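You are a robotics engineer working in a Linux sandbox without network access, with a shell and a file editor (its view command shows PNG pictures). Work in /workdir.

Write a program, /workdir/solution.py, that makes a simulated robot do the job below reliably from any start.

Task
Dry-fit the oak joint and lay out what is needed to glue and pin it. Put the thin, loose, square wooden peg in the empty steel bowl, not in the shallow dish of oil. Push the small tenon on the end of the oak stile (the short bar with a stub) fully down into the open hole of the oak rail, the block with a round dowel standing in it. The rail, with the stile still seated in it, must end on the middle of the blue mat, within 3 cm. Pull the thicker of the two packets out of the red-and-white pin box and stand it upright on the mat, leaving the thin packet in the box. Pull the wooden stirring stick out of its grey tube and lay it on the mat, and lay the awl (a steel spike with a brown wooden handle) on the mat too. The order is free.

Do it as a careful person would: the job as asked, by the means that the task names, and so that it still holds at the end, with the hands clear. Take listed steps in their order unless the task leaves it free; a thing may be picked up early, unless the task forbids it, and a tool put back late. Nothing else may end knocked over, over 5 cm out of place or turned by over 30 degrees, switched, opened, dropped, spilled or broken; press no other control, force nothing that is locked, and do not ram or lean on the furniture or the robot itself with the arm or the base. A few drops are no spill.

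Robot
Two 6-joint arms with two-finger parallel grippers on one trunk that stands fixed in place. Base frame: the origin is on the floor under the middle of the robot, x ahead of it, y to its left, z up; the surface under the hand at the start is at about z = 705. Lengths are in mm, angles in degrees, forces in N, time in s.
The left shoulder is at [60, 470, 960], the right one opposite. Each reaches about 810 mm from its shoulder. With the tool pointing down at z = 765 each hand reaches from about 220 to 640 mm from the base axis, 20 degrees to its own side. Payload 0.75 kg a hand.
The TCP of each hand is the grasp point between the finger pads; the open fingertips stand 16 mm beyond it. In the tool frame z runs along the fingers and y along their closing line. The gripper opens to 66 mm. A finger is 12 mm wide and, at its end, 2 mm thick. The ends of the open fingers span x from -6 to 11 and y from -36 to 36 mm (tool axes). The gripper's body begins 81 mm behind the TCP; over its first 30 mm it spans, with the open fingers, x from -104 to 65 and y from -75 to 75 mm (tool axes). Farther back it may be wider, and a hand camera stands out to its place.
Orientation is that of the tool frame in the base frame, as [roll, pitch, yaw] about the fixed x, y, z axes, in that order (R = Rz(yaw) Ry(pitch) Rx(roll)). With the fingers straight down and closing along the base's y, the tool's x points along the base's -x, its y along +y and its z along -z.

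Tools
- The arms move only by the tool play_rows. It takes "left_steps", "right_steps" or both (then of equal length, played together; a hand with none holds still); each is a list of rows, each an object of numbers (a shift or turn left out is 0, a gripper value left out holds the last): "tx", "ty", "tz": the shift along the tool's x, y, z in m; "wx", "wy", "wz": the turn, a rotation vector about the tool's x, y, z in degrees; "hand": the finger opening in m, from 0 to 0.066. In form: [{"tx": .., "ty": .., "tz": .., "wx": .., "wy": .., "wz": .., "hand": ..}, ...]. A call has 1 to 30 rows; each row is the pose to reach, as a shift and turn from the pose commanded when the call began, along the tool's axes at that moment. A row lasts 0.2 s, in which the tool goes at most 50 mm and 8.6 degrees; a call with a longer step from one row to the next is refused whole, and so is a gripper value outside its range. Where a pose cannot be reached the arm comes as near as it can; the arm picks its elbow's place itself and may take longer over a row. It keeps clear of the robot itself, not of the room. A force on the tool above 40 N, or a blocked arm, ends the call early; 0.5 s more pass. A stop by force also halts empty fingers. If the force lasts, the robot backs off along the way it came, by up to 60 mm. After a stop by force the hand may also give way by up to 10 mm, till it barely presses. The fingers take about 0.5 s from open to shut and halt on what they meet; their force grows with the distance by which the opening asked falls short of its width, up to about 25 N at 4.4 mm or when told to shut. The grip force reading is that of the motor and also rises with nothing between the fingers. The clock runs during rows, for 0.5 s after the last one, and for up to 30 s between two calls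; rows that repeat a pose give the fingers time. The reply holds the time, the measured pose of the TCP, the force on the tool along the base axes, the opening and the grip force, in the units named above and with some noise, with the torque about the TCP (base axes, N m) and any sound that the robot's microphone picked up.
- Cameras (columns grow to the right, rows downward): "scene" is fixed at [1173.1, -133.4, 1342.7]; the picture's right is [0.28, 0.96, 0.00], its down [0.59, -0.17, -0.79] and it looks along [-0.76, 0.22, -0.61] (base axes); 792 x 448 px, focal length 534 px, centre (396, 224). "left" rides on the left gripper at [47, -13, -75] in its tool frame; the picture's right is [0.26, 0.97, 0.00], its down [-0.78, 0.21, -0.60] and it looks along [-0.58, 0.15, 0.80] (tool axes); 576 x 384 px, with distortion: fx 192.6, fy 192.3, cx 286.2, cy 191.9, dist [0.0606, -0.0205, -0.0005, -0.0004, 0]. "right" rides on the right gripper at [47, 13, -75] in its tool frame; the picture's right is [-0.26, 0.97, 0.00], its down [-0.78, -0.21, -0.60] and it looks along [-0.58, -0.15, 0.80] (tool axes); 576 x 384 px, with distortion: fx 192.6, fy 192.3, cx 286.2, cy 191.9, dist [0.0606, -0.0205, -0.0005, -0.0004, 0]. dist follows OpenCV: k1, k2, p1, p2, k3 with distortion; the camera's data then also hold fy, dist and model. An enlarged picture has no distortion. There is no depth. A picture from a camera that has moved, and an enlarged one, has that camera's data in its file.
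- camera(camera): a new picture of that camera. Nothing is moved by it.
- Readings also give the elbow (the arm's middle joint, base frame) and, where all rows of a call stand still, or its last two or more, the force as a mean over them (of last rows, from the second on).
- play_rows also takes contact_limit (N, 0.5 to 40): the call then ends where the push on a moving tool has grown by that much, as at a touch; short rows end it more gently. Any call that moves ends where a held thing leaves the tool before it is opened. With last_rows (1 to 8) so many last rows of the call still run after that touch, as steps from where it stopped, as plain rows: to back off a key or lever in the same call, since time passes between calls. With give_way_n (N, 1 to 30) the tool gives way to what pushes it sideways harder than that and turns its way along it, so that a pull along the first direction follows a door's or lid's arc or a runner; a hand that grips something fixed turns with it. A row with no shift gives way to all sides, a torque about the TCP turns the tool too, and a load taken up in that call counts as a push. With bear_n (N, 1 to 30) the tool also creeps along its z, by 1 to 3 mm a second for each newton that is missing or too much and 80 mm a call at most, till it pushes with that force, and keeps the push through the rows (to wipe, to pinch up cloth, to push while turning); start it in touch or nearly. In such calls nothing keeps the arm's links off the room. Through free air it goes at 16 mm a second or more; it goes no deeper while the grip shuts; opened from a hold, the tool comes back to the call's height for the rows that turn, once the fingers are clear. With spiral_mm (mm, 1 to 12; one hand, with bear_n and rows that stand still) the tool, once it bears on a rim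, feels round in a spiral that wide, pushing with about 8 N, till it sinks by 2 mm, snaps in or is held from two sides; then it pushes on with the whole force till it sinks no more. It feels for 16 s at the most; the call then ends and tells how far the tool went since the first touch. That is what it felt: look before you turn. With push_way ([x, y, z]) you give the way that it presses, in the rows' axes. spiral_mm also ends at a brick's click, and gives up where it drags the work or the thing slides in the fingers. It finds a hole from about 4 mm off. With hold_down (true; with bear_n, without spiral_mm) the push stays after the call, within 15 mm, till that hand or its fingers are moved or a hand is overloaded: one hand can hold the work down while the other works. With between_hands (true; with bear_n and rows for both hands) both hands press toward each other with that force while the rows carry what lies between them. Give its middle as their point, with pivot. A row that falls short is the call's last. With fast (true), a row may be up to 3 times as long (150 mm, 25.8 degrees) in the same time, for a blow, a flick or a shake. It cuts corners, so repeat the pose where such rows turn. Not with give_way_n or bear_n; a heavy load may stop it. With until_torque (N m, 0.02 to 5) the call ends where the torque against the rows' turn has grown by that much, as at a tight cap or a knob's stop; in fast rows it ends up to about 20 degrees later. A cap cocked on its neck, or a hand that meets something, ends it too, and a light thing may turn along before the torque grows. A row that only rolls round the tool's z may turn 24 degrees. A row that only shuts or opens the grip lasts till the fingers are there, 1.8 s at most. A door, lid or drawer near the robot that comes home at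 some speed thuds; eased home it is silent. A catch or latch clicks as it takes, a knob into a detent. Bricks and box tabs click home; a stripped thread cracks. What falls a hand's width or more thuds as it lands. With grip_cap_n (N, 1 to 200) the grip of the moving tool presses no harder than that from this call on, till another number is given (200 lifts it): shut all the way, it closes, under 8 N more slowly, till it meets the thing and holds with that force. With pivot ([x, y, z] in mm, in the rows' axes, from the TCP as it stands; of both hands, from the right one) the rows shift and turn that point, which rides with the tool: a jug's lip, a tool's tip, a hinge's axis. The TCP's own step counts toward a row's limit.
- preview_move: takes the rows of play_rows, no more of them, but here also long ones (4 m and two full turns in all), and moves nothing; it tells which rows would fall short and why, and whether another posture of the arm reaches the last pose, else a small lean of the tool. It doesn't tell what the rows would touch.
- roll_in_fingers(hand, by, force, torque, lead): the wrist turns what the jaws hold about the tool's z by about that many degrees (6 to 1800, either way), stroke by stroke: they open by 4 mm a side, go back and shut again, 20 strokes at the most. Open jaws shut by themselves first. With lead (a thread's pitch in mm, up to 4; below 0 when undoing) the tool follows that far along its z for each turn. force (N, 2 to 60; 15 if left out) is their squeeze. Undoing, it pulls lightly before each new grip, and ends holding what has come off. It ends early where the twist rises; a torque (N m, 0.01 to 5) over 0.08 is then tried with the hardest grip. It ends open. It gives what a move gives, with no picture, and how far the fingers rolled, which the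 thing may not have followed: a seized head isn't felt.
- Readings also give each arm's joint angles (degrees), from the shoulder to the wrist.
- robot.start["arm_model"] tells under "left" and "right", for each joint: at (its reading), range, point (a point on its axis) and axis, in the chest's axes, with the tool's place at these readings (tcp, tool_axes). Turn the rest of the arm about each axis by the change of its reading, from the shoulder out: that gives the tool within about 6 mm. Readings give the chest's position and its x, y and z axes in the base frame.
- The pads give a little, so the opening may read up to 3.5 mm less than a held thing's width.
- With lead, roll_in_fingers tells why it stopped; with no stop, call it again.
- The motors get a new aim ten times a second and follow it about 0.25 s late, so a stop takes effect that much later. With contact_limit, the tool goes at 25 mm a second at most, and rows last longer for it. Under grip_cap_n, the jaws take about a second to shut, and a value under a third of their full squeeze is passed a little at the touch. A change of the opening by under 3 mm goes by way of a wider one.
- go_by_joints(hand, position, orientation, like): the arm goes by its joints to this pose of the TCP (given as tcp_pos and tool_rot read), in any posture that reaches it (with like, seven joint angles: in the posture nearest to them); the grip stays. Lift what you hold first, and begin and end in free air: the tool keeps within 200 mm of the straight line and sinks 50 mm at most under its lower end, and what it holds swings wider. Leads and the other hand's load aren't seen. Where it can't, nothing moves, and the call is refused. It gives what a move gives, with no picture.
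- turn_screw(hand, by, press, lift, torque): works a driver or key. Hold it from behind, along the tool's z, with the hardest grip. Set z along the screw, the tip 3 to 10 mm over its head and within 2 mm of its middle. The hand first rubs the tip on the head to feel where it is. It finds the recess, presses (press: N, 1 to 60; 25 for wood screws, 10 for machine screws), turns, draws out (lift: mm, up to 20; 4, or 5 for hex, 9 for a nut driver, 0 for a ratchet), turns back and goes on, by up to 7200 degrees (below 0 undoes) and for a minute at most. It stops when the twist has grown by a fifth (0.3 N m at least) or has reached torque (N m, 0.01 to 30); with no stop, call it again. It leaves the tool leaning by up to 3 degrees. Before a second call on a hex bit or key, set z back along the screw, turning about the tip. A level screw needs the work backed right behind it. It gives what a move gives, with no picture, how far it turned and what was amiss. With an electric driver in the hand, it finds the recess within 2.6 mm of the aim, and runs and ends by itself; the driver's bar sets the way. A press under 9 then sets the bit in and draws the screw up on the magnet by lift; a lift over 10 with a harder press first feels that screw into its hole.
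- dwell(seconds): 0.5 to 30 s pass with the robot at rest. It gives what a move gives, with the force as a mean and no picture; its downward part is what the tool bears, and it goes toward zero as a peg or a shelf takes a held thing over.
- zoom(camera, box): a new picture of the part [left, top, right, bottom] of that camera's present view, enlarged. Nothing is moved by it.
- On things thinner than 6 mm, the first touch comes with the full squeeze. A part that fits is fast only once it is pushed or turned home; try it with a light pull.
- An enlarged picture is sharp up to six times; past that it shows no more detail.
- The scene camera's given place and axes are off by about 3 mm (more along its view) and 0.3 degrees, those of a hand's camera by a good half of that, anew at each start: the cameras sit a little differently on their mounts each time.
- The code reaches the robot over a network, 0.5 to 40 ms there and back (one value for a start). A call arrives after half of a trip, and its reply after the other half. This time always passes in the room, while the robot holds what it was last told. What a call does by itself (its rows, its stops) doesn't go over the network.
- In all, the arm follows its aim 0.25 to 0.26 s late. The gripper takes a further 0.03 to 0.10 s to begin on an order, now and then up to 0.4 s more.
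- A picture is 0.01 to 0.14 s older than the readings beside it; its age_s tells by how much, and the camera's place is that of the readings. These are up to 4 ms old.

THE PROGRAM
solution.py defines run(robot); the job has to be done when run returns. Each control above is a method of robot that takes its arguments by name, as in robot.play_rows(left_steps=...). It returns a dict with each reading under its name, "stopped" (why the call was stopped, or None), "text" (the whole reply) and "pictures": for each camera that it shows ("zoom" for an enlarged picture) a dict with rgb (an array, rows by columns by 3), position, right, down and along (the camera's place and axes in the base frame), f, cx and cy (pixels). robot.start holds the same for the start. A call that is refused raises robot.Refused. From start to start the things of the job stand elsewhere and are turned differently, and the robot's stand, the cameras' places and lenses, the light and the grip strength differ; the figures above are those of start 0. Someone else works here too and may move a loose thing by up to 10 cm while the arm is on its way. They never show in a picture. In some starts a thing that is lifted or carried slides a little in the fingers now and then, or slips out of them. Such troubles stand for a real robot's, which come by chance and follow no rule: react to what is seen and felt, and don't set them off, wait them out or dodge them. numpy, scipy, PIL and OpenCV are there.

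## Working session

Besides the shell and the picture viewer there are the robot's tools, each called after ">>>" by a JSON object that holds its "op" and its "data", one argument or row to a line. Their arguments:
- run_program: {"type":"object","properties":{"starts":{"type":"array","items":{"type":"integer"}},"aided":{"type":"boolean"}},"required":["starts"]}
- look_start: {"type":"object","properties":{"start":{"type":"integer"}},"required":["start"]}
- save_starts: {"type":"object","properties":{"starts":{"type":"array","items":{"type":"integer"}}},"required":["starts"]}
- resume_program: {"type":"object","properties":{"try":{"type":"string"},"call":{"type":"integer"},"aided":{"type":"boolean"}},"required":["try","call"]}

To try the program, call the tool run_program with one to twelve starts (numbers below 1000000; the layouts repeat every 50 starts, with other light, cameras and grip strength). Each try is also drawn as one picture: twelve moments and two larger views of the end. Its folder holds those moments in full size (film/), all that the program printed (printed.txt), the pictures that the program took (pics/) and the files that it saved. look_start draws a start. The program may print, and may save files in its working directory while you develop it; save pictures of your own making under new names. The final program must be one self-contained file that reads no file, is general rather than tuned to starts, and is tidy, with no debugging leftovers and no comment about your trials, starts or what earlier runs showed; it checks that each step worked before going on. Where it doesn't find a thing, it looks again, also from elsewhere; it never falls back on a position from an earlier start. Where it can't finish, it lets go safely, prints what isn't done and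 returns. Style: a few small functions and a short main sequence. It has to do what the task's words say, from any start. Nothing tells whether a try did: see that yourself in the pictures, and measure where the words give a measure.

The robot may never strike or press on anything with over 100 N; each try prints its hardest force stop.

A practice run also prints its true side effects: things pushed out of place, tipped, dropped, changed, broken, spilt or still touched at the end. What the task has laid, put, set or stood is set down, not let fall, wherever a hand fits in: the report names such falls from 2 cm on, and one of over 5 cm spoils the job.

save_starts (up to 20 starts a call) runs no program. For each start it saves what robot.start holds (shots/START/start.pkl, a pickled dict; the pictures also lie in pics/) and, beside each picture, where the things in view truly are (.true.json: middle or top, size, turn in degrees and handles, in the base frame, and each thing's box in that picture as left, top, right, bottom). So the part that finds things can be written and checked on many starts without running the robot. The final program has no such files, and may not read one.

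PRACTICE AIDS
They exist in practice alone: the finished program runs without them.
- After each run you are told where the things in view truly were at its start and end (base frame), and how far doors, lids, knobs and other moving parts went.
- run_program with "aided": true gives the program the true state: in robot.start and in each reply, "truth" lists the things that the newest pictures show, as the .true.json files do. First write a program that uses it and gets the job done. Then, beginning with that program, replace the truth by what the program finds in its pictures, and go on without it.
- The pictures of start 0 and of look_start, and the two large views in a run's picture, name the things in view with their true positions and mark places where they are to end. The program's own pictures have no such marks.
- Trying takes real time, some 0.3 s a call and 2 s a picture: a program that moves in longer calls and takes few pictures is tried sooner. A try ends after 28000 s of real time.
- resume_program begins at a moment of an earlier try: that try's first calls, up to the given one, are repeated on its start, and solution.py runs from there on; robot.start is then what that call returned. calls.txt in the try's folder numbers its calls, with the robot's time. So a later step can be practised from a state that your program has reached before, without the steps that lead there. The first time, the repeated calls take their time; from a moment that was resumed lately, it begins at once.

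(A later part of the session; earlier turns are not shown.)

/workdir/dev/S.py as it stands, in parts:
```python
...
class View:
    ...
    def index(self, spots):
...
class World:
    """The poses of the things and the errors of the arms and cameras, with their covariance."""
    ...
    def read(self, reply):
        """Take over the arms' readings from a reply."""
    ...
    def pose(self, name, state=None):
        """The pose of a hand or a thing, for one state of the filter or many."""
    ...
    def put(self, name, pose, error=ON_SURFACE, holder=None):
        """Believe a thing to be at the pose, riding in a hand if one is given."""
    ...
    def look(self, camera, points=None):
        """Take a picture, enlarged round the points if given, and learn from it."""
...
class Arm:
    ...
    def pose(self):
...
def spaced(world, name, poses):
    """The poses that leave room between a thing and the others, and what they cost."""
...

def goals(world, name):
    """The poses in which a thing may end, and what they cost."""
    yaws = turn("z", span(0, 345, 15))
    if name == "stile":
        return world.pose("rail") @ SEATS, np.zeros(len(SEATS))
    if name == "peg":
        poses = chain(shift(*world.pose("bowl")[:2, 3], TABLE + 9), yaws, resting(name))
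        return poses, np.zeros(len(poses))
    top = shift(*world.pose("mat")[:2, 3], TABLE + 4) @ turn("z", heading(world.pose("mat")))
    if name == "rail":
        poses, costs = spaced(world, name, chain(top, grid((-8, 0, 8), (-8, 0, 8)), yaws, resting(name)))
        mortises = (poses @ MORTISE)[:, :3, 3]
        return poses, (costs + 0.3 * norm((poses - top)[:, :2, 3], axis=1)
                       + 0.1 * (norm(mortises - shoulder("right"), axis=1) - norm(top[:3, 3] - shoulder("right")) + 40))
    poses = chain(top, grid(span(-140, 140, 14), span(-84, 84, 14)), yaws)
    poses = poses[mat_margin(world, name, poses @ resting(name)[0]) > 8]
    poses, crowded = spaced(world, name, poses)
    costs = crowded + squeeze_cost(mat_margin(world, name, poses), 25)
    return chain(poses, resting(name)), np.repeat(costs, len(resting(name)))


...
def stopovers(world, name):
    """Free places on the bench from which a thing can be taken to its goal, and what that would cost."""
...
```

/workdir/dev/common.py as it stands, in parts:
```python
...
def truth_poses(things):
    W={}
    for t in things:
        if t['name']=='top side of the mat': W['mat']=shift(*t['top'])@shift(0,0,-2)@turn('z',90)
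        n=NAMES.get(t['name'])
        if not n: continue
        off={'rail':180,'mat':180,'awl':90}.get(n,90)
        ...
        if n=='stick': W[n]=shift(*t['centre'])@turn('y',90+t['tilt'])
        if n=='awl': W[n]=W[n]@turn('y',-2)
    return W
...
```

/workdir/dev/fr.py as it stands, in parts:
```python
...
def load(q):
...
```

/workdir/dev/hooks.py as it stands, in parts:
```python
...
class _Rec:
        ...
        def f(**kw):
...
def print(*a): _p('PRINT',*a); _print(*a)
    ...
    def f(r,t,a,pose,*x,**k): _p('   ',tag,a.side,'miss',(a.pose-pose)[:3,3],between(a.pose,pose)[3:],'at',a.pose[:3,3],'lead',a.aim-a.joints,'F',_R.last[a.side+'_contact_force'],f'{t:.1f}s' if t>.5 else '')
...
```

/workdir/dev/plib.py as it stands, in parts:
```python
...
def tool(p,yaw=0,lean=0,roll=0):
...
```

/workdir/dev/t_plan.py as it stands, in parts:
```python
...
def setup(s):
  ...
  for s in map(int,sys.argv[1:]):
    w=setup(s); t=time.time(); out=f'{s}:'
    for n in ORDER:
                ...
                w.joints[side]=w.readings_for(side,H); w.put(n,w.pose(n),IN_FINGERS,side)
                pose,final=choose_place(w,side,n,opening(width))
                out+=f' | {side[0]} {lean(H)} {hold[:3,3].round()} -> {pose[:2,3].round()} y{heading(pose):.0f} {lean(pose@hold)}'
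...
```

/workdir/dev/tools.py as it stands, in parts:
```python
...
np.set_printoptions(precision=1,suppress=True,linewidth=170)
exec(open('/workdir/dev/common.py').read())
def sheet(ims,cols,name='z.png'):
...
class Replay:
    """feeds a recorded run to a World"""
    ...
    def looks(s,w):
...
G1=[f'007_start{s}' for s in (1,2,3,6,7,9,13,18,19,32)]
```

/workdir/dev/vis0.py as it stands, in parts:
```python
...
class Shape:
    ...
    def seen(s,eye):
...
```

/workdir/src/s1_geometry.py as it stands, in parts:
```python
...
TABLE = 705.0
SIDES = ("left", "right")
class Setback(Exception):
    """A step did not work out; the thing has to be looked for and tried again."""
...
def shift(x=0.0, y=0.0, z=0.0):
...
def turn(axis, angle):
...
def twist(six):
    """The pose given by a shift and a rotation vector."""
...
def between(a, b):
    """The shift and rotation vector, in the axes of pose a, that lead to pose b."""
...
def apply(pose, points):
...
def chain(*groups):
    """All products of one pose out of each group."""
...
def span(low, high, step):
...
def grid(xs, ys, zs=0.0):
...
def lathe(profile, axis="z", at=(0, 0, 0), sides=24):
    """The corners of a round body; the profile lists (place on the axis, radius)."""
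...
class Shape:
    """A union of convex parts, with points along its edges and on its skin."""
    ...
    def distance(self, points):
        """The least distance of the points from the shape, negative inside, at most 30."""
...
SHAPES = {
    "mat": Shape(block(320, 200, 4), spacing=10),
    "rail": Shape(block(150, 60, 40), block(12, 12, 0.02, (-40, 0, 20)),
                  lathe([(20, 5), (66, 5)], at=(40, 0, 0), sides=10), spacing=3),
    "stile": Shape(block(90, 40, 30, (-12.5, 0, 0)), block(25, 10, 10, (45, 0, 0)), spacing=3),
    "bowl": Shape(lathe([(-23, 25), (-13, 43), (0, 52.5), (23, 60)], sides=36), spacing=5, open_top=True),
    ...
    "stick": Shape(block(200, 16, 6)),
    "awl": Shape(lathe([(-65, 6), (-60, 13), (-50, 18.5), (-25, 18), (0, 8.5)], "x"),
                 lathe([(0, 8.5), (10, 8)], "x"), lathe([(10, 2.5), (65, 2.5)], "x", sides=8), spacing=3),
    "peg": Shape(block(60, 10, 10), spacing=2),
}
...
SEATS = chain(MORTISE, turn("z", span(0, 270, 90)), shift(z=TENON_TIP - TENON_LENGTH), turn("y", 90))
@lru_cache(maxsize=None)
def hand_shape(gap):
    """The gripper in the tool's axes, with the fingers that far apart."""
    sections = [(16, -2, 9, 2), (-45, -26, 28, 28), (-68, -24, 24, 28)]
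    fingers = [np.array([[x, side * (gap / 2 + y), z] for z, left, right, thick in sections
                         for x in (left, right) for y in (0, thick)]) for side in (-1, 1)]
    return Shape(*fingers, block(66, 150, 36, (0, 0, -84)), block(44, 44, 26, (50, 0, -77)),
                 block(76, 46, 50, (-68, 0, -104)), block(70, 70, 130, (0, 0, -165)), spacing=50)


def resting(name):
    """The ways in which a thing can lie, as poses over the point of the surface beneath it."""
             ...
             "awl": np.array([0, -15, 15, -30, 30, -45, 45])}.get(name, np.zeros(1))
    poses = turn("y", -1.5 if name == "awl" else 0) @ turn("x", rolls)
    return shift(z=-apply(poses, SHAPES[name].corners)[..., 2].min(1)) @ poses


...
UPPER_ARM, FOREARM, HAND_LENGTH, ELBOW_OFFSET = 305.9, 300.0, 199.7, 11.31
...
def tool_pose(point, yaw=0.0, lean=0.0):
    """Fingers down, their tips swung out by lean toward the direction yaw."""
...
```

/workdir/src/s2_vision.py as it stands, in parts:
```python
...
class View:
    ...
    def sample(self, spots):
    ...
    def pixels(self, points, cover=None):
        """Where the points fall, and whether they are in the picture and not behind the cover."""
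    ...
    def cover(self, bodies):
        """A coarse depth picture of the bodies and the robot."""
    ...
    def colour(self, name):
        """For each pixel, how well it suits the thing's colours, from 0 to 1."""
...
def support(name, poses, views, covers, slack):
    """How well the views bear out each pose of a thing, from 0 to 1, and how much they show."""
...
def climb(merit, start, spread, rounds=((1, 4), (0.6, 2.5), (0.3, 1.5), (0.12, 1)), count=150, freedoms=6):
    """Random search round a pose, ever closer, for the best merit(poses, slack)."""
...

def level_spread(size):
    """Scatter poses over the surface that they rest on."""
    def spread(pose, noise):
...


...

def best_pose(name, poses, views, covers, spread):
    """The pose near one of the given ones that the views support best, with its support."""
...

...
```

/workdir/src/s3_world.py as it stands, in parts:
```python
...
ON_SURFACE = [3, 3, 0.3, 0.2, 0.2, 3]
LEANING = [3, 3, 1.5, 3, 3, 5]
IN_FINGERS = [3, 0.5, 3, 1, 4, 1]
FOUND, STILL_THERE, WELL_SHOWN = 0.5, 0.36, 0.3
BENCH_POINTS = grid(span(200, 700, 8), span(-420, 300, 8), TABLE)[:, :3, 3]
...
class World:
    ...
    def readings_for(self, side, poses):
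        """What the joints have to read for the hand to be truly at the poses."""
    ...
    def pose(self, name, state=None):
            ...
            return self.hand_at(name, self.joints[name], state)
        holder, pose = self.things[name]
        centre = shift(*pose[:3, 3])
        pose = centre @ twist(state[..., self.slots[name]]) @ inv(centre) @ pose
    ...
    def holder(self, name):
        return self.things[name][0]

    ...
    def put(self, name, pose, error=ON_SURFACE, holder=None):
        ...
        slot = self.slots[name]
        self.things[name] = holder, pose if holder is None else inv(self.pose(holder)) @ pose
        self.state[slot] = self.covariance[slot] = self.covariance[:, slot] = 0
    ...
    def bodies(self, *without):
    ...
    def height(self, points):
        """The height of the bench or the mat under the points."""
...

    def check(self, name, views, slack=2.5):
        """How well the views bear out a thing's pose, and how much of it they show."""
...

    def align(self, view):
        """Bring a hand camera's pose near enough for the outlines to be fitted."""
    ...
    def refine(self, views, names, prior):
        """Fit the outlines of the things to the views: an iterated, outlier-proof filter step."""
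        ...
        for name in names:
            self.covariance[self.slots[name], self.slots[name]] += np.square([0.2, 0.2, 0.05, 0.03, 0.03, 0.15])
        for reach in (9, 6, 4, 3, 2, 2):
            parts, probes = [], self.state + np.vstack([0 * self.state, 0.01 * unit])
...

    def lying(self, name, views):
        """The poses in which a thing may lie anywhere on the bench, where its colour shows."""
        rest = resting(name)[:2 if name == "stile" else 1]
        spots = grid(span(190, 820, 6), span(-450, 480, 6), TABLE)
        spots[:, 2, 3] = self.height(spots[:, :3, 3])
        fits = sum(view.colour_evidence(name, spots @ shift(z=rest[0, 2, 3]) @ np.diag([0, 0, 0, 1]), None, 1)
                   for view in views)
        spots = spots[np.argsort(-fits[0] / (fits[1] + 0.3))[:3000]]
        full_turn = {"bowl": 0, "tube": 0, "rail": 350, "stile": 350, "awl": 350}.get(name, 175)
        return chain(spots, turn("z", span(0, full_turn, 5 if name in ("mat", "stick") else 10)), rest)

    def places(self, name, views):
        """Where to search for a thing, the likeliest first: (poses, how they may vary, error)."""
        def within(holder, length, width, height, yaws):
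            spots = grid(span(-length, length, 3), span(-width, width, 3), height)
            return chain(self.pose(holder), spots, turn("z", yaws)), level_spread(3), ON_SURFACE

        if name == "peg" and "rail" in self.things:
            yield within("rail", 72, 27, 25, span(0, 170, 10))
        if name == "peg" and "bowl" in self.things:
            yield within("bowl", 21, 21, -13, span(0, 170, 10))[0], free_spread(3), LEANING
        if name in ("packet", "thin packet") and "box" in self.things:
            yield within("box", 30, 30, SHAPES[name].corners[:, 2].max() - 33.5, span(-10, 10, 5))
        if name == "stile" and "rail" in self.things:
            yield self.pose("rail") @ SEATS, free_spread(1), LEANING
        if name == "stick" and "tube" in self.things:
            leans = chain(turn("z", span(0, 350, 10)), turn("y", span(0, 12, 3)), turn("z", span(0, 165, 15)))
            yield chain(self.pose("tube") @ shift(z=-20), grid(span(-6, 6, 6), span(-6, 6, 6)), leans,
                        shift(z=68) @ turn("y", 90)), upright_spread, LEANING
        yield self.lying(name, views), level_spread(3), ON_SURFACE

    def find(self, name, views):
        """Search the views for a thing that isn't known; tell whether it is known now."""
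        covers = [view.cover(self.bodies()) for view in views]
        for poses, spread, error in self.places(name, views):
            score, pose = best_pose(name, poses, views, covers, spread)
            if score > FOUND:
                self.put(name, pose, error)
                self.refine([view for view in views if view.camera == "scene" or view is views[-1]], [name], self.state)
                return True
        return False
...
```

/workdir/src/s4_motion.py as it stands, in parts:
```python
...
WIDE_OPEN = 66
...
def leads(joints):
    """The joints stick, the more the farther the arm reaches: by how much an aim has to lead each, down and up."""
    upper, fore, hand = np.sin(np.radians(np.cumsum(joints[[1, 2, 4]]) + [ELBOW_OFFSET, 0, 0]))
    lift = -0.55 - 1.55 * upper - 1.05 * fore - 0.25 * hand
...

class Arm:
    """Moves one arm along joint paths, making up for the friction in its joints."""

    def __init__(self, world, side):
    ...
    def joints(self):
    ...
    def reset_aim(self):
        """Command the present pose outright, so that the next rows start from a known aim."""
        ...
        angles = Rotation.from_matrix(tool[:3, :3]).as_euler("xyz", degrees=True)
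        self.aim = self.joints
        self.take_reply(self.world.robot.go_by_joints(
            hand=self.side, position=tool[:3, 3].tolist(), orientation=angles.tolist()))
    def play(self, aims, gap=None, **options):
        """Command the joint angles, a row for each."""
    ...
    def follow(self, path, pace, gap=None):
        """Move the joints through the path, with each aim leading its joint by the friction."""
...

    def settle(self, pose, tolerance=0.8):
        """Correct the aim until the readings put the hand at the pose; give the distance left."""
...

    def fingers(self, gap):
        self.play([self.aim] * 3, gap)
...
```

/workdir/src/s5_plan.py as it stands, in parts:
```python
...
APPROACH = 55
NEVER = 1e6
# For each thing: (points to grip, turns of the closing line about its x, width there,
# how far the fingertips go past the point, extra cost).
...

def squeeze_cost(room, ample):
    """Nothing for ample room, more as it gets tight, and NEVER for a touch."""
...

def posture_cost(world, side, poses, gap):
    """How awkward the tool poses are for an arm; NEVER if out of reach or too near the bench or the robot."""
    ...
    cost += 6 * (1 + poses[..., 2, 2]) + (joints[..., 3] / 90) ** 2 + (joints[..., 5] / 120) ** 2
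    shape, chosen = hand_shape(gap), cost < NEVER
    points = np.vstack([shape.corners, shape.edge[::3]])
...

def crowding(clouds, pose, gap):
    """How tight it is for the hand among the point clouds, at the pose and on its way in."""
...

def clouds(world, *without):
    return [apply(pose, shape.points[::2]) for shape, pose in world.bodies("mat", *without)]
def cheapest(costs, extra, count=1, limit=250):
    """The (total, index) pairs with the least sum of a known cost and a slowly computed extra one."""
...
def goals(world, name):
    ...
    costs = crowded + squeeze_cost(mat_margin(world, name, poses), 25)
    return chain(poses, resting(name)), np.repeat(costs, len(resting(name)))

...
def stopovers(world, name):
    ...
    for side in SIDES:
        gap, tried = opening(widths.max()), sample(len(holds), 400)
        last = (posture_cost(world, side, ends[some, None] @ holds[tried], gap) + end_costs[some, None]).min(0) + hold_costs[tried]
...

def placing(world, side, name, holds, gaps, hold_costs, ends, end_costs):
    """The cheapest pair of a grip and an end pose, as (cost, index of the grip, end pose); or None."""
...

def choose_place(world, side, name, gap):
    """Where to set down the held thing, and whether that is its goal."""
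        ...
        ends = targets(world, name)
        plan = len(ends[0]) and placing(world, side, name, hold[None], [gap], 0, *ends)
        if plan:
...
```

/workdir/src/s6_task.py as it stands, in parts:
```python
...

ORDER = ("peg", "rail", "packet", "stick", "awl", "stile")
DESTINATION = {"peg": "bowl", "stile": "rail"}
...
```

View /workdir/pics/z.png

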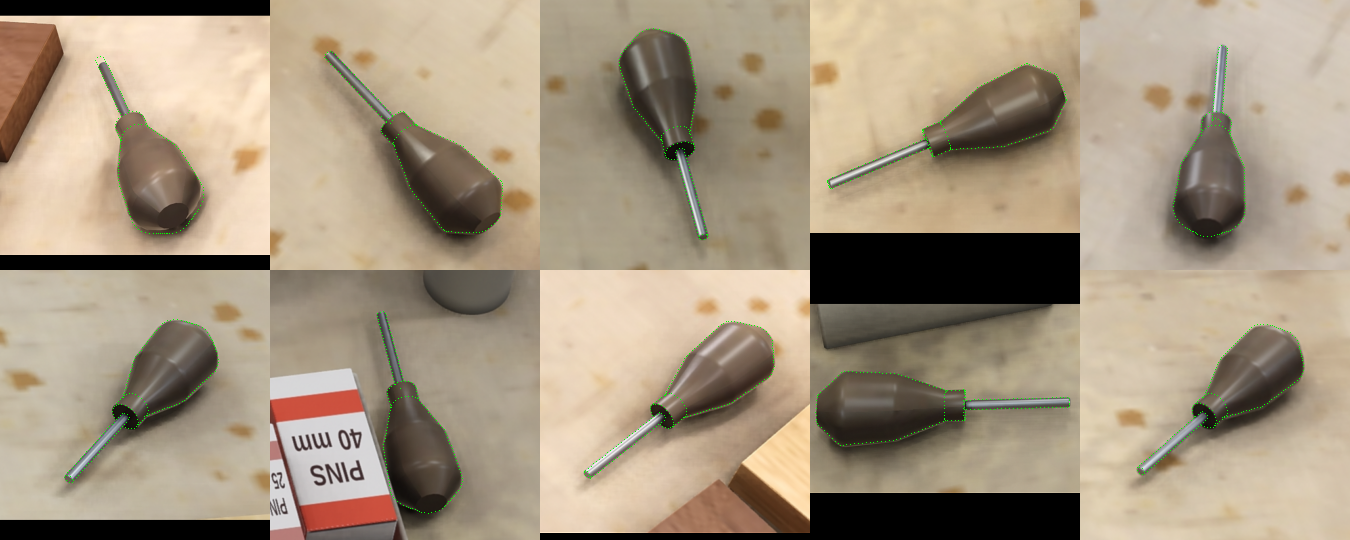

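```bash
cd /workdir/dev; cat > c7.py <<'E'
from tools import *
K=pickle.load(open('/tmp/awl.pkl','rb'))
for run in G1[:4]:
    R=Replay(run); seen=[]
    for n,k,kw,r in [(0,'',{},R.start)]+R.log:
        for t in r.get('truth',[]):
            if 'awl' in t['name']:
                x=(t['centre'],t['tilt'],t['yaw'],t['size'],t['foot_top_z'])
                if x not in seen: seen.append(x); print(run,n,x)
E
python3 c7.py; cat g1.py; ls /workdir/runs/006_start0 | head -30; tail -30 /workdir/runs/006_start0/printed.txt | cut -c1-250
```

```text
007_start1 0 ([692.0, 267.0, 725.0], 2, -145.0, [38.0, 130.0, 38.0], [704.0, 746.0])
007_start2 0 ([704.0, 357.0, 725.0], 2, 70.0, [38.0, 130.0, 38.0], [704.0, 746.0])
007_start3 0 ([660.0, 349.0, 725.0], 2, -174.0, [38.0, 130.0, 38.0], [704.0, 746.0])
007_start6 0 ([544.0, 270.0, 725.0], 2, -80.0, [38.0, 130.0, 38.0], [704.0, 746.0])
def _run(robot):
    World.learn=lambda s,v:(s.aim(v),setattr(v,'support',{}))
    k=Worker(robot); w=k.world; T=truth_poses(robot.start['truth']); k.park()
    for part in BENCH_PARTS: w.look('scene',part)
    T.update(_R.truth)
    for n in('awl','stick','packet'):
        if n in T: w.look('scene',apply(T[n],SHAPES[n].corners*1.3))
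    for side,point in LOOKOUTS[:3]:
        a=k.arm(side); a.travel(tool_pose(point),WIDE_OPEN); w.look(side); w.look(side, block(200, 300, 1, (point[0] + 60, point[1], TABLE)))
    for side,ps in(('left',[(600,300,900),(420,420,900)]),('right',[(560,-230,880),(330,-330,860)])):
        a=k.arm(side)
        for p,lean in zip(ps,(35,0)):
            P=tool_pose(p,-20 if side=='left' else 20,lean); a.travel(P)
            for d in((0,0,25),(0,0,0),(25,0,0),(0,0,0)): a.slide(shift(*d)@P)
calls.txt
film
film.png
log.pkl
o005_scene.jpg
o006_scene.jpg
o007_scene.jpg
o008_scene.jpg
o010_right.jpg
o011_right.jpg
o014_left.jpg
o015_left.jpg
o018_right.jpg
o019_right.jpg
o024_right.jpg
o043_right.jpg
o044_scene.jpg
o047_right.jpg
o048_scene.jpg
o049_right.jpg
o061_right.jpg
o064_right.jpg
o065_right.jpg
o072_right.jpg
o085_right.jpg
o086_scene.jpg
o088_right.jpg
o089_scene.jpg
o090_right.jpg
o102_right.jpg
[91 145s]     slide right miss [-2.6 -0.4 -6. ] [-0.1 -0.6 -0.1] at [ 582.6 -159.7  742. ] lead [ 0.  -0.6 -1.   0.4 -0.3  0.1] F [-22.3, -14.9, 3.9] 
[97 150s]     settle right miss [-0.6 -0.5  0.6] [-0.  -0.1 -0.1] at [ 584.6 -159.8  748.6] lead [ 0.2 -3.9 -0.   0.3 -0.4 -0.1] F [23.4, 13.9, -12.6] 
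[98 151s]     slide right miss [-1.7  0.8  1.9] [ 0.1 -0.1  0.2] at [ 583.5 -158.5  736.9] lead [ 0.   0.4 -1.   0.2 -0.4 -0.1] F [-19.4, -12.0, 12.8] 
[99 152s]     fingers 66 -> 66.0
[100 154s]     slide right miss [ -4.7  -2.5 -16.5] [ 0.  -1.6  0.1] at [ 570.  -166.   767.4] lead [-0.2 -3.2  0.1  0.   0.4 -0.1] F [23.3, 14.4, -9.3] 
[101 155s]     fingers 66 -> 66.0
[102 155s] look right f182 1.0s mat:0.70/0.27[ 1.4 -1.   0.9] rail:0.75/0.91[ 0.6 -1.8  1.3]
[102 155s]   track rail True 0.87/0.89 [ 579.6 -160.8  730.3] [ 0.6 -1.8  1.3]  0.2s
[102 155s] GRIP packet left [542.3 112.4 792. ] lean 30 toward 0 x 180 q [ 42.8  48.2  72.  -31.   41.6  63.9] site [-35.4   0.   40. ] 1.4s
[104 164s]     travel right miss [-2.6  1.4  7.8] [-0.4  1.7  0.1] at [ 297.4 -468.6 1047.8] lead [-0.8 -1.5  0.3  0.2  0.2 -0.3] F [13.1, 0.7, 3.2] 
[106 170s]     travel left miss [-2.8  0.8 -3.9] [ 0.  -0.3 -0.1] at [511.9 113.1 835.7] lead [ 0.1  0.  -0.5 -0.3  0.1  0.1] F [1.4, -0.4, 5.5] 
[107 170s] look left f193 1.0s mat:0.86/0.25[ 1.4 -1.   0.8] rail:0.81/0.27[ 0.6 -2.   1.2] box:0.57/0.57[-0.  -1.6  0.5] packe:0.75/0.64[-0.2 -1.4  0. ] thin :0.56/0.63[-0.4 -1.1 -0. ] awl:0.15/0.32[-137.2 -200.2   -0.3]
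[108 170s] look left f377 1.0s mat:0.83/0.19[ 1.2 -1.3  0.8] box:0.63/0.57[ 0.3 -1.7  0.4] packe:0.81/0.64[-0.  -1.3  0.1] thin :0.72/0.59[-0.3 -1.3  0.1] awl:0.24/0.30[-137.2 -200.2   -0.3]
[108 170s]   track packet True 0.83/0.64 [578.  112.7 752.1] [-0.  -1.3  0.1]  0.2s
[109 174s]     slide left miss [-2.2  1.7 -4.4] [ 0.2 -0.4 -0.1] at [522.8 114.3 817.9] lead [-0.2 -0.1 -1.1 -0.3 -0.1  0.1] F [-13.3, 10.5, 3.3] 
[110 174s]     settle left miss [ 1.   0.2 -0. ] [ 0.3 -0.  -0.1] at [526.  112.8 822.3] lead [-0.2 -1.5 -0.6 -0.2 -0.2 -0.2] F [-7.3, 7.1, -1.6] 
[111 174s] look left f342 1.0s mat:0.85/0.19[ 1.3 -1.2  0.8] box:0.74/0.47[ 0.1 -1.8  0.4] packe:0.87/0.64[-0.  -1.2  0.1] thin :0.63/0.59[-0.2 -1.3  0.1] awl:0.23/0.27[-137.2 -200.2   -0.3]
[111 174s]   track packet True 0.85/0.64 [578.  112.8 752.1] [-0.  -1.2  0.1]  0.2s
[112 177s]     fingers 62 -> 61.9
[116 180s]     settle left miss [0.2 0.2 0.1] [ 0.3 -0.1  0.2] at [525.2 112.9 822.4] lead [ 0.1 -2.5 -0.6 -0.4 -0.   0.2] F [-1.2, 2.2, -5.2] 
[117 182s]     slide left miss [-0.4  1.6 -4.3] [ 0.4 -0.2 -0.6] at [542.1 114.3 787.8] lead [-0.1 -0.4 -0.6 -0.1 -0.3  0.1] F [-14.7, 11.3, 5.4] 
[122 186s]     settle left miss [0.4 0.9 0.1] [ 0.2 -0.3  0.4] at [542.9 113.6 792.2] lead [ 0.3 -3.2 -0.3 -0.9 -0.1  0.7] F [1.7, 0.5, -9.1] 
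[123 191s]     fingers 0 -> 46.4
[124 194s]     slide left miss [ -5.7   1.9 -14.3] [ 1.  -1.4 -0.3] at [537.  114.6 879.3] lead [-0.1 -3.8 -1.5  0.1  0.2 -0.6] F [2.4, -2.1, -14.6] 
[125 194s] look left f302 0.9s mat:0.21/0.21[ 1.3 -1.2  0.8] box:0.19/0.38[  7.1  -1.8 -82.6] packe:0.57/1.00[ 1.  -0.1  0.6] thin :0.21/0.51[  4.8  -0.3 -80.9] awl:0.05/0.32[-137.2 -200.2   -0.3]
[126 194s] look scene f2046 1.2s bowl:0.27/1.00[10.5  7.5 -0.1] box:0.16/0.38[  7.   -1.8 -83.6] packe:0.53/0.94[ 0.2 -0.8  0.2] thin :0.17/0.49[  4.8  -0.3 -80.9] tube:0.86/0.78[-0.5 -1.4  0.1] peg:0.54/0.84[-0.4 -1.8  0.1]
[126 194s]   track packet True 0.60/1.93 [571.2 114.2 838.2] [ 0.2 -0.8  0.2] inhand [-35.8   0.7  40.8  -0.2 150.2   0. ] 0.4s
[126 194s] PLACE packet True [539.9 -63.  752. ] -60 hand [522.7 -31.6 792.8] lean 30 toward -60 x 120 0.1s
the left arm was stopped: stopped in row 4 (left hand): the force on the tool passed its limit at 40 N (the readings are from after the stop); the commanded pose is now the measured one
calls 127 sim 198.1 cpu 60
```

```bash
cd /workdir/dev; python3 - <<'E'
import re
p='/workdir/src/s1_geometry.py'; s=open(p).read()
a=s.index('    "awl": Shape('); b=s.index('    "peg": Shape(')
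s=s[:a]+'''    "awl": Shape(lathe([(-65, 7.4), (-53, 18.4), (-25.5, 16.6), (0, 7.5)], "x"),
                 lathe([(0, 7.5), (10, 7.5)], "x"), lathe([(10, 2.5), (65, 2.5)], "x", sides=8), spacing=3),
'''+s[b:]
s=s.replace('turn("y", -1.5 if name == "awl" else 0)','turn("y", 3 if name == "awl" else 0)')
s=s.replace('(16, -2, 9, 2)','(16, -5, 11, 2)')
open(p,'w').write(s)
E
sed -i "s/if n=='awl': W\[n\]=W\[n\]@turn('y',-2)/if n=='awl': W[n]=W[n]@turn('y',3)/" common.py
cat > c8.py <<'E'
from tools import *
import sys
for run in G1[:6]:
    R=Replay(run); w=World(R); T=dict(R.truth)
    for n in T: w.put(n,T[n],[1,1,.3,.2,.2,1] if n not in('awl','stick') else [3,3,4,3,3,3])
    for k,cam in enumerate(R.looks(w)): v=w.look(cam)
    P=w.pose('awl'); S=w.pose('stick'); print(run,(P-T['awl'])[:3,3],'tilt',round(np.degrees(np.arcsin(P[2,0])),1),np.sqrt(np.diag(w.covariance))[w.slots['awl']],'stick',(S-T['stick'])[:3,3],between(T['stick'],S)[3:],flush=True)
E
time python3 c8.py
```

```text
007_start1 [ 0.4  0.3 -3.7] tilt -4.6 [0.7 0.8 0.9 1.6 2.3 0.3] stick [-0.4  0.2  0.5] [-0.8  0.2 -0.1]
007_start2 [-0.4  0.8 -4.2] tilt -4.2 [0.7 0.8 0.9 2.6 1.2 0.6] stick [-0.6 -0.1 -0.1] [-1.2  0.2 -0.4]
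007_start3 [ 0.9 -0.3 -4.1] tilt -4.3 [0.8 1.  1.2 0.5 2.6 0.3] stick [ 0.2 -0.3  1.1] [-0.1  0.2  0.1]
007_start6 [ 0.1  0.9 -4. ] tilt -4.5 [0.6 0.6 0.7 2.7 0.7 0.4] stick [-0.5 -0.2 -0.4] [1.1 0.5 0.1]
007_start7 [-0.7  1.5 -3.1] tilt -4.6 [0.7 0.8 0.9 1.2 2.5 0.4] stick [-1.1 -0.1 -0. ] [-1.   0.1 -0.4]
007_start9 [ 0.4  0.1 -3.7] tilt -4.3 [0.8 0.6 0.6 1.9 1.9 0.3] stick [-0.4  0.3 -0.3] [ 1.  -0.4 -0.1]
real	1m25.476s
user	2m41.958s
sys	0m0.520s
```

```bash
cd /workdir/src; python3 - <<'E'
def sub(p,a,b,cnt=1):
    s=open(p).read(); assert a in s,(p,a); open(p,'w').write(s.replace(a,b) if cnt==0 else s.replace(a,b,cnt))
def cut(p,a,b,new):
    s=open(p).read(); i=s.index(a); j=s.index(b,i) if b else len(s); open(p,'w').write(s[:i]+new+s[j:])
g='s1_geometry.py'
sub(g,'(-53, 18.4), (-25.5, 16.6)','(-53, 18.8), (-25.5, 16.8)')
sub(g,'turn("y", 3 if name','turn("y", 4 if name')
cut(g,'def hand_shape(gap):','    return Shape(*fingers','''def hand_shape(gap, stroke=0):
    """The gripper in the tool's axes, with the fingers that far apart and the room they sweep in a stroke."""
    sections = [(16, -3, 11, 2), (-45, -26, 28, 28), (-68, -24, 24, 28)]
    fingers = [np.array([[x, side * (gap / 2 + y), z] for z, left, right, thick in sections
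                         for x in (left, right) for y in (-stroke / 2, thick)]) for side in (-1, 1)]
''')
v='s2_vision.py'
cut(v,'def level_spread(size):','def best_pose','''def scatter(error, axes=np.eye(4)):
    """A spread for climb that shifts and turns a pose about its middle, where its error allows."""
    def spread(pose, noise):
        centre = axes.copy()
        centre[:3, 3] = pose[:3, 3]
        return centre @ twist(noise * error * (np.array(error) > 0.5)) @ inv(centre) @ pose
    return spread


''')
w='s3_world.py'
sub(w,'''LEANING = [3, 3, 1.5, 3, 3, 5]
IN_FINGERS = [3, 0.5, 3, 1, 4, 1]
FOUND, STILL_THERE, WELL_SHOWN = 0.5, 0.36, 0.3''','''LEANING = [2.5, 2.5, 1.5, 2.5, 2.5, 6]
IN_FINGERS = [3, 0.5, 3, 1, 4, 1]
FOUND, STILL_THERE, GONE, WELL_SHOWN = 0.5, 0.36, 0.24, 0.3''')
sub(w,'holder, pose = self.things[name]\n','holder, pose, _ = self.things[name]\n')
sub(w,'return self.things[name][0]','return self.things[name][0] if name in self.things else None')
sub(w,'self.things[name] = holder, pose if holder is None else inv(self.pose(holder)) @ pose','self.things[name] = holder, pose if holder is None else inv(self.pose(holder)) @ pose, error')
cut(w,'    def check(self','    def align','''    def check(self, name, views):
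        """How well the views bear out a thing's pose, and how much of it they show."""
        pose, breadth = self.pose(name), np.median(np.ptp(SHAPES[name].corners, axis=0))
        views = [view for view in views if breadth * view.focal[0] > 9 * norm((pose - view.pose)[:3, 3])]
        if not views:
            return 0, 0
        score, shown = support(name, pose[None], views, [view.cover(self.bodies(name)) for view in views], 2.5)
        return score[0] * (shown[0] + 0.1) / max(shown[0], 0.1), shown[0]

''')
sub(w,'''            self.covariance[self.slots[name], self.slots[name]] += np.square([0.2, 0.2, 0.05, 0.03, 0.03, 0.15])
''','''            holder, _, error = self.things[name]
            self.covariance[self.slots[name], self.slots[name]] += np.square(error) * (0.05 if holder else 0.005)
''')
cut(w,'    def lying(self',None,'''    def lying(self, name, views):
        """The poses in which a thing may lie on a free part of the bench, where its colour shows."""
        rest = resting(name)[:2 if name == "stile" else 1]
        spots = grid(span(190, 820, 6), span(-450, 480, 6), TABLE)
        spots[:, 2, 3] = self.height(spots[:, :3, 3])
        middles = spots[:, :3, 3] + [0, 0, rest[0, 2, 3]]
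        fits = sum(view.colour(name)[pixels] * seen for view in views for pixels, seen in [view.pixels(middles)])
        fits /= sum(view.pixels(middles)[1] for view in views) + 0.3
        for shape, pose in self.bodies("mat") if name != "mat" else []:
            fits *= (abs(apply(inv(pose), middles) - shape.centre) > np.ptp(shape.corners, axis=0) / 2).any(1)
        full_turn = {"bowl": 0, "tube": 0, "rail": 350, "stile": 350, "awl": 350}.get(name, 175)
        yaws = turn("z", span(0, full_turn, 5 if name in ("mat", "stick") else 10))
        return chain(spots[np.argsort(-fits)[:min(3000, (fits > 0.1).sum())]], yaws, rest)

    def places(self, name, views):
        """Where to search for a thing, the likeliest first: poses, and their error."""
        def within(holder, length, width, height, yaws):
            return chain(self.pose(holder), grid(span(-length, length, 3), span(-width, width, 3), height), turn("z", yaws))

        if name == "peg" and "rail" in self.things:
            yield within("rail", 72, 27, 25, span(0, 170, 10)), ON_SURFACE
        if name == "peg" and "bowl" in self.things:
            yield within("bowl", 21, 21, -13, span(0, 170, 10)), LEANING
        if name in ("packet", "thin packet") and "box" in self.things:
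            yield within("box", 30, 30, SHAPES[name].corners[:, 2].max() - 33.5, span(-10, 10, 5)), ON_SURFACE
        if name == "stile" and "rail" in self.things:
            yield self.pose("rail") @ SEATS, LEANING
        if name == "stick" and "tube" in self.things:
            leans = chain(turn("z", span(0, 350, 10)), turn("y", span(0, 12, 3)), turn("z", span(0, 165, 15)))
            yield chain(self.pose("tube") @ shift(z=-20), grid(span(-6, 6, 6), span(-6, 6, 6)), leans,
                        shift(z=68) @ turn("y", 90)), LEANING
        yield self.lying(name, views), ON_SURFACE

    def find(self, name, views):
        """Search the views for a thing that isn't known."""
        covers = [view.cover(self.bodies()) for view in views]
        for poses, error in self.places(name, views):
            score, pose = best_pose(name, poses, views, covers, scatter(error)) if len(poses) else (0, None)
            if score > FOUND:
                self.put(name, pose, error)
                self.refine([view for view in views if view.camera == "scene" or view is views[-1]], [name], self.state)
                return

    def track(self, name, views):
        """Follow a thing that has slid a little, on its surface or in the fingers."""
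        covers = [view.cover(self.bodies(name)) for view in views]
        pose, (holder, _, error) = self.pose(name), self.things[name]

        def merit(poses, slack):
            return support(name, poses, views, covers, slack)[0]

        spread = scatter(error, self.pose(holder) if holder else np.eye(4))
        score, moved = climb(merit, pose, spread, ((4, 7), (2, 5), (1, 3.5), (0.5, 2), (0.2, 1.5)), 300)
        slid = norm(apply(moved, SHAPES[name].corners) - apply(pose, SHAPES[name].corners), axis=1).max()
        if slid > 2.5 and score > max(merit(pose[None], 1.5)[0] + 0.08, STILL_THERE):
            self.put(name, moved, error, holder)
            self.refine(views, [name], self.state)

    def review(self, views, names=()):
        """Check the named things closely and the others in passing; search anew for those that have gone."""
        gone = []
        for name in [name for name in SHAPES if name in self.things]:
            score, shown = self.check(name, views)
            if shown > WELL_SHOWN and (name in names or score < STILL_THERE):
                self.track(name, views)
                if self.check(name, views)[0] < (STILL_THERE if name in names else GONE) and not self.holder(name):
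                    gone.append(name)
                    del self.things[name]
        for name in gone:
            self.find(name, views)


''')
m='s4_motion.py'
cut(m,'    upper, fore, hand = np.sin','\n\nclass Arm','''    upper, fore = np.sin(np.radians(np.cumsum(joints[1:3]) + [ELBOW_OFFSET, 0]))
    return np.array([[-0.17, -0.8 - 2.1 * upper - 0.65 * fore, -0.85, -0.12, -0.33, -0.12],
                     [0.17, 0.9 - 0.7 * upper - 0.8 * fore, 0.2, 0.12, 0.18, 0.12]])
''')
cut(m,'    def settle(self','    def fingers','''    def settle(self, pose, tolerance=0.8, rounds=6):
        """Correct the aim until the readings put the hand at the pose."""
        for _ in range(rounds):
            if norm(between(self.pose, pose)) > tolerance:
                self.follow([self.world.readings_for(self.side, pose)], 10)

    def press(self, force, **options):
        """Bear straight down."""
        down = -self.world.tool[self.side][2, :3]
        self.play([self.aim] * 10, bear_n=force, push_way=down.tolist(), **options)
        self.reset_aim()

''')
sub(m,'''                self.aim = self.joints
                raise''','''                self.aim = self.joints
                raise''')
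p='s5_plan.py'
cut(p,'# For each thing: (points','def squeeze_cost','''# For each thing: (points to grip, turns that put the closing line along y and the hand over z,
# width there, how far the fingertips go past the point, extra cost).
HOLDS = {
    "peg": [([(x, 0, 0) for x in (0, -10, 10)], turn("x", span(0, 270, 90)), 10, (2,), 0)],
    "rail": [([(x, 0, 6) for x in (0, -10, 10)], [np.eye(4)], 60, (16, 10), 0),
             ([(40, 0, 45)], [turn("z", 90)], 10, (12,), 30)],
    "stile": [([(x, 0, 0) for x in (-12, -25, -38)], turn("x", [0, 180]), 40, (11, 7), 0),
              ([(x, 0, 0) for x in (-12, -25, -38)], turn("x", [90, 270]), 30, (15, 7), 0)],
    "packet": [([(x, 0, 36) for x in span(-36, 36, 6)], [np.eye(4)], 44, (5,), 0),
               ([(x, 0, 25) for x in span(-24, 24, 12)], [np.eye(4)], 44, (12,), 0)],
    "stick": [([(x, 0, 0) for x in (0, -30, 30, -55, 55, -75, 75)], turn("x", [0, 180]), 16, (9, 5, 2), 0)],
    "awl": [([(x, 0, 0) for x in (-35, -45)], turn("x", span(-45, 45, 15)), 36, (13, 9), 0)],
}
BALANCE = {"peg": (0, 0.02), "rail": (0, 0.15), "stile": (-12, 0.03), "packet": (0, 0.15),
           "stick": (0, 0.02), "awl": (-35, 0.03)}


@lru_cache(maxsize=None)
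def grips(name):
    """The ways to grip a thing, as arrays: the tool's pose in its axes, its width, and a cost."""
    found, (balance, lever) = [], BALANCE[name]
    for points, turns, width, depths, extra in HOLDS[name]:
        for point, axes, yaw, lean, depth in product(points, turns, (0, 180), span(-60, 60, 10), depths):
            past = (depth - 7 * abs(np.sin(np.radians(lean)))) / np.cos(np.radians(lean))
            pose = shift(*point) @ axes @ tool_pose((0, 0, 0), yaw, lean) @ shift(-4, 0, past - 16)
            room = hand_shape(WIDE_OPEN + 4).distance(apply(inv(pose), SHAPES[name].points[::3]))
            if room > 3:
                found.append((pose, width, extra + lever * abs(point[0] - balance) + 4 * (1 - depth / depths[0])))
    return [np.array(column) for column in zip(*found)]


def opening(width):
    return int(min(width + 16, WIDE_OPEN))


''')
cut(p,'def crowding(','def clouds','''def crowding(clouds, pose, width):
    """How tight it is for the hand among the point clouds, on its way in and as the fingers close."""
    poses, shape = inv(pose @ shift(z=np.array([0, -20, -APPROACH]))), hand_shape(opening(width), opening(width) - width)
    near = [cloud for cloud in clouds if norm(cloud[::20] - pose[:3, 3], axis=1).min() < 260]
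    return sum(squeeze_cost(shape.distance(apply(poses, cloud).reshape(-1, 3)), 10) for cloud in near)


''')
sub(p,'def posture_cost(world, side, poses, gap):','def posture_cost(world, side, poses, width):')
sub(p,'shape, chosen = hand_shape(gap), cost < NEVER','shape, chosen = hand_shape(opening(width)), cost < NEVER')
sub(p,'''    return chain(poses, resting(name)), np.repeat(costs, len(resting(name)))''','''    drops = np.array([0, 4, 8] if name == "stick" else [0])
    rests = chain(shift(z=drops), resting(name))
    return chain(poses, rests), (costs[:, None] + np.repeat(drops / 4, len(resting(name)))).ravel()''')
sub(p,'''        gap, tried = opening(widths.max()), sample(len(holds), 400)''','''        gap, tried = widths.max(), sample(len(holds), 400)''')
cut(p,'def placing(','def choose_place','''def placing(world, side, name, holds, widths, hold_costs, ends, end_costs):
    """The cheapest pair of a grip and an end pose, as (cost, index of the grip, end pose); or None."""
    some = sample(len(ends), 150000 // len(holds))
    hands = ends[some, None] @ holds
    costs = posture_cost(world, side, hands, max(widths)) + end_costs[some, None] + hold_costs
    others = clouds(world, name)
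    for cost, index in cheapest(costs.ravel(), lambda k: crowding(others, hands.reshape(-1, 4, 4)[k], widths[k % len(holds)])):
        return cost, index % len(holds), ends[some[index // len(holds)]]


def picking(world, side, name):
    """The best grips that an arm can take on a thing where it is, as (cost, index) pairs."""
    holds, widths, costs = grips(name)
    hands, others = world.pose(name) @ holds, clouds(world, name)
    for width in np.unique(widths):
        reach = [posture_cost(world, side, hands @ step, width) for step in (np.eye(4), shift(z=-APPROACH))]
        costs = costs + np.where(widths == width, reach[0] + NEVER * (reach[1] >= NEVER), 0)
    return cheapest(costs, lambda k: crowding(others, hands[k], widths[k]), 100, 400)


def choose_grip(world, name):
    """The arm, the grip and the thing's width there, to take it to its goal or else to a stopover."""
    holds, widths, _ = grips(name)
    picks = {side: picking(world, side, name) for side in SIDES}
    for targets in (goals, stopovers):
        ends, plans = targets(world, name), []
        for side in (side for side in SIDES if picks[side] and len(ends[0])):
            costs, chosen = (np.array(column) for column in zip(*picks[side]))
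            plan = placing(world, side, name, holds[chosen], widths[chosen], costs, *ends)
            plans += [(plan[0], side, chosen[plan[1]])] if plan else []
        if plans:
            _, side, index = min(plans)
            return side, holds[index], widths[index]
    raise Setback(f"no arm can take the {name}")


''')
sub(p,'def choose_place(world, side, name, gap):','def choose_place(world, side, name, width):')
sub(p,'hold[None], [gap], 0','hold[None], [width], 0')
E
cd ../dev; sed -i 's/choose_place(w,side,n,opening(width))/choose_place(w,side,n,width)/' t_plan.py
python3 - <<'E'
s=open('/workdir/dev/t_plan.py').read()
s=s.replace("w=setup(s); t=time.time(); out=f'{s}:'","w=setup(s); t=time.time(); out=f'{s}: rail x {w.pose(\"rail\")[0,3] if \"rail\" in w.things else 0}'")
open('/workdir/dev/t_plan.py','w').write(s)
s=open('/workdir/dev/common.py').read()
s=s.replace("if n=='awl': W[n]=W[n]@turn('y',3)","if n=='awl': W[n]=shift(z=-4)@W[n]@turn('y',4)")
open('/workdir/dev/common.py','w').write(s)
E
sed -i 's/ORDER = ("peg", "rail", "packet", "stick", "awl", "stile")/ORDER = ("peg", "rail", "stile", "packet", "stick", "awl")/' ../src/s6_task.py
export OMP_NUM_THREADS=1 OPENBLAS_NUM_THREADS=1; python3 t_plan.py 0 2 15 18
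```

```text
0: rail x 289.0
   peg | r lean 10>-176 [ 9.  0. 16.] -> [355.  65.] y-120 lean 10>60
   rail | r lean 10>90 [4. 0. 8.] -> [ 580. -160.] y30 lean 10>30
   stile | r lean 10>180 [-7.  0.  5.] -> [ 380. -120.] y120 lean 10>-60 | r lean 40>120 [-27.   0.   8.] -> [ 545. -180.] y-60 lean 50>120
   packet | l lean 30>0 [-28.   0.  50.] -> [538. -62.] y-60 lean 30>-60
   stick | l lean 51>0 [-35.  -0. -17.] -> [ 350. -120.] y-60 lean 30>-60 | r lean 10>120 [ 54.  -0. -16.] -> [ 580. -244.] y-150 lean 10>30
   awl | l lean 30>-47 [-46.  -3.  10.] -> [ 350. -120.] y-60 lean 26>-60 | r lean 14>120 [-38.   0.   5.] -> [ 594. -286.] y-165 lean 14>15 5s
2: rail x 326.0
   peg | l lean 10>4 [ 1.  0. 16.] -> [458.  92.] y-45 lean 10>-45
   rail | r lean 20>90 [3. 0. 9.] -> [ 630. -160.] y30 lean 20>30
   stile **no arm can take the stile**
   packet | l lean 50>0 [-28.   0.  50.] -> [588. -62.] y-60 lean 50>-60
   stick | l lean 51>0 [-35.  -0. -17.] -> [350. -60.] y-90 lean 30>-90 | r lean 10>90 [ 29.  -0. -16.] -> [ 630. -244.] y-150 lean 10>30
   awl | l lean 34>-20 [-34.  -0.  10.] -> [410. -30.] y150 lean 34>-30 | r lean 24>-30 [-37.   0.   6.] -> [ 644. -286.] y-165 lean 24>15 3s
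15: rail x 229.0
   peg | l lean 10>-176 [ 9.  0. 16.] -> [369. 165.] y120 lean 10>-60
   rail | r lean 20>180 [40.  2. 52.] -> [ 530. -110.] y-15 lean 20>75
   stile | r lean 10>180 [-7.  0.  5.] -> [290. -30.] y120 lean 10>-60 | r lean 30>120 [-12.   0.   8.] -> [ 491. -100.] y165 lean 60>-15
   packet | l lean 20>0 [-25.   0.  50.] -> [502.   2.] y-0 lean 20>-0
   stick | l lean 51>0 [-35.  -0. -17.] -> [ 290. -120.] y-90 lean 30>-90 | r lean 10>90 [-56.  -0. -16.] -> [ 530. -194.] y150 lean 10>-30
   awl | l lean 16>-5 [-42.  -2.   8.] -> [320. -30.] y-30 lean 6>-30 | r lean 4>150 [-31.   0.   3.] -> [ 516. -236.] y-15 lean 4>165 4s
18: rail x 369.0
   peg | l lean 10>4 [ 1.  0. 16.] -> [451. 170.] y-30 lean 10>-30
   rail | r lean 30>90 [3. 0. 9.] -> [ 630. -110.] y30 lean 30>30
   stile **no arm can take the stile**
   packet | l lean 40>0 [-25.   0.  50.] -> [602.   2.] y-15 lean 40>-15
   stick | l lean 51>0 [-35.  -0. -17.] -> [440. -60.] y-60 lean 30>-60 | r lean 10>120 [ 54.  -0. -16.] -> [ 630. -194.] y-150 lean 10>30
   awl **no arm can take the awl** 2s
```

```bash
cd /workdir/dev; export OMP_NUM_THREADS=1 OPENBLAS_NUM_THREADS=1; cat > d1.py <<'E'
from t_plan import *
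w=setup(2); w.put('rail',shift(630,-160,729)@turn('z',30)); w.put('peg',w.pose('bowl'))
holds,widths,c=grips('stile'); print(len(holds))
pk=picking(w,'right','stile'); print(len(pk),sorted(set(lean(w.pose('stile')@holds[k]) for _,k in pk)))
H=w.pose('stile')@holds; pc=posture_cost(w,'right',H,40); print(sorted(set((lean(h),round(x)) for h,x in zip(H,pc) if x<NEVER))[:60])
ends,_=goals(w,'stile'); H=(ends[:,None]@holds).reshape(-1,4,4); pc=posture_cost(w,'right',H,40); print((pc<NEVER).sum(),sorted(set((lean(h),round(x)) for h,x in zip(H,pc) if x<NEVER))[:40])
print(len(stopovers(w,'stile')[0]))
E
python3 d1.py
```

```text
583
95 ['lean 0>0', 'lean 0>180', 'lean 10>-0', 'lean 10>0', 'lean 10>180', 'lean 20>-0', 'lean 20>0', 'lean 20>180', 'lean 30>0', 'lean 30>180', 'lean 40>0', 'lean 40>180', 'lean 50>180']
[('lean 0>0', 0), ('lean 0>180', 2), ('lean 10>-0', 2), ('lean 10>0', 1), ('lean 10>180', 0), ('lean 10>180', 2), ('lean 20>-0', 2), ('lean 20>-0', 6), ('lean 20>-0', 7), ('lean 20>0', 2), ('lean 20>180', 1), ('lean 20>180', 3), ('lean 30>-0', 3), ('lean 30>-0', 7), ('lean 30>0', 4), ('lean 30>180', 1), ('lean 30>180', 3), ('lean 40>-0', 6), ('lean 40>-0', 7), ('lean 40>-0', 8), ('lean 40>-0', 9), ('lean 40>0', 5), ('lean 40>0', 6), ('lean 40>180', 4), ('lean 40>180', 7), ('lean 50>180', 8)]
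48 [('lean 30>30', 1), ('lean 40>30', 3), ('lean 40>30', 4)]
0
```

```bash
cd /workdir/src; cat > ../dev/ed.py <<'E'
def sub(p,a,b,cnt=1):
    p='/workdir/src/'+[f for f in __import__('os').listdir('/workdir/src') if f.startswith(p)][0]
    s=open(p).read(); assert a in s,(p,a); open(p,'w').write(s.replace(a,b) if cnt==0 else s.replace(a,b,cnt))
def cut(p,a,b,new):
    p='/workdir/src/'+[f for f in __import__('os').listdir('/workdir/src') if f.startswith(p)][0]
    s=open(p).read(); i=s.index(a); j=s.index(b,i) if b else len(s); open(p,'w').write(s[:i]+new+s[j:])
E
cd ../dev; python3 - <<'E'
from ed import *
cut('s5','''    if name == "rail":
        poses, costs = spaced''','    poses = chain(top, grid(span(-140','''    if name == "rail":
        poses, costs = spaced(world, name, chain(top, grid((-8, 0, 8), (-8, 0, 8)), yaws, resting(name)))
        return poses, costs + 0.3 * norm((poses - top)[:, :2, 3], axis=1) + seating_cost(world, poses)
''')
sub('s5','def goals(world, name):','''def seating_cost(world, rails):
    """For each pose of the rail, how hard it would be to bring the stile there, directly or by a stopover."""
    holds, widths, costs = grips("stile")
    some = (holds[:, 0, 2] > 0.4) & (widths == 40) & (costs < 0.5)
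    best = np.full(len(rails), 100.0)
    for side in SIDES if "stile" in world.things else ():
        picks = posture_cost(world, side, world.pose("stile") @ holds[some], 40)
        picks = np.minimum(picks, np.where(holds[some, 0, 2] < 0.65, 20, NEVER))
        seats = posture_cost(world, side, chain(rails, SEATS, holds[some]), 40).reshape(len(rails), -1, len(picks))
        best = np.minimum(best, (seats + picks).min((1, 2)))
    return best


def goals(world, name):''')
sub('s5','span(-60, 60, 10), depths','span(-60, 60, 7.5), depths')
E
export OMP_NUM_THREADS=1 OPENBLAS_NUM_THREADS=1; (python3 t_plan.py $(seq 0 19) > /tmp/pa.txt &  python3 t_plan.py $(seq 20 39) > /tmp/pb.txt; wait); cat /tmp/pa.txt /tmp/pb.txt > /tmp/p1.txt
cat > sumplan.py <<'E'
import sys,re,collections
cur=None;C=collections.defaultdict(list)
for l in open(sys.argv[1]):
    if re.match(r'\d+:',l):
        cur=int(l.split(':')[0])
        if 'unseen' in l: C['unseen'].append(cur)
        continue
    n=l.split()[0]
    if '**' in l: C[n+' FAIL'].append(cur)
    elif l.count('|')>1: C[n+' relay%d'%(l.count('|')-1)].append(cur)
for k in sorted(C): print(k,C[k])
E
python3 sumplan.py /tmp/p1.txt; grep stile /tmp/p1.txt | cut -c1-170 | head -24
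```

```text
awl relay1 [0, 1, 20]
stick relay1 [0, 1, 20]
   stile | r lean 23>0 [-11.   0.   8.] -> [ 560. -195.] y150 lean 68>-30
   stile | r lean 23>0 [-11.   0.   8.] -> [ 560. -195.] y150 lean 68>-30
   stile | r lean 23>0 [-11.   0.   8.] -> [ 560. -195.] y150 lean 68>-30Traceback (most recent call last):
  File "/workdir/dev/t_plan.py", line 18, in <module>
    side,hold,width=choose_grip(w,n); H=w.pose(n)@hold
                    ~~~~~~~~~~~^^^^^
  File "/workdir/dev/S.py", line 1050, in choose_grip
    ends, plans = targets(world, name), []
                  ~~~~~~~^^^^^^^^^^^^^
  File "/workdir/dev/S.py", line 1015, in stopovers
    last = (posture_cost(world, side, ends[some, None] @ holds[tried], gap) + end_costs[some, None]).min(0) + hold_costs[tried]
           ~~~~~~~~~~~~~~~~~~~~~~~~~~~~~~~~~~~~~~~~~~~~~~~~~~~~~~~~~~~~~~~~~~~~~~~~~~~~~~~~~~~~~~~~~~~~~^^^
    return umr_minimum(a, axis, None, out, keepdims, initial, where)
ValueError: zero-size array to reduction operation minimum which has no identity
Traceback (most recent call last):
  File "/workdir/dev/t_plan.py", line 18, in <module>
    side,hold,width=choose_grip(w,n); H=w.pose(n)@hold
                    ~~~~~~~~~~~^^^^^
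  File "/workdir/dev/S.py", line 1050, in choose_grip
    ends, plans = targets(world, name), []
                  ~~~~~~~^^^^^^^^^^^^^
  File "/workdir/dev/S.py", line 1015, in stopovers
    last = (posture_cost(world, side, ends[some, None] @ holds[tried], gap) + end_costs[some, None]).min(0) + hold_costs[tried]
           ~~~~~~~~~~~~~~~~~~~~~~~~~~~~~~~~~~~~~~~~~~~~~~~~~~~~~~~~~~~~~~~~~~~~~~~~~~~~~~~~~~~~~~~~~~~~~^^^
ValueError: zero-size array to reduction operation minimum which has no identity
```

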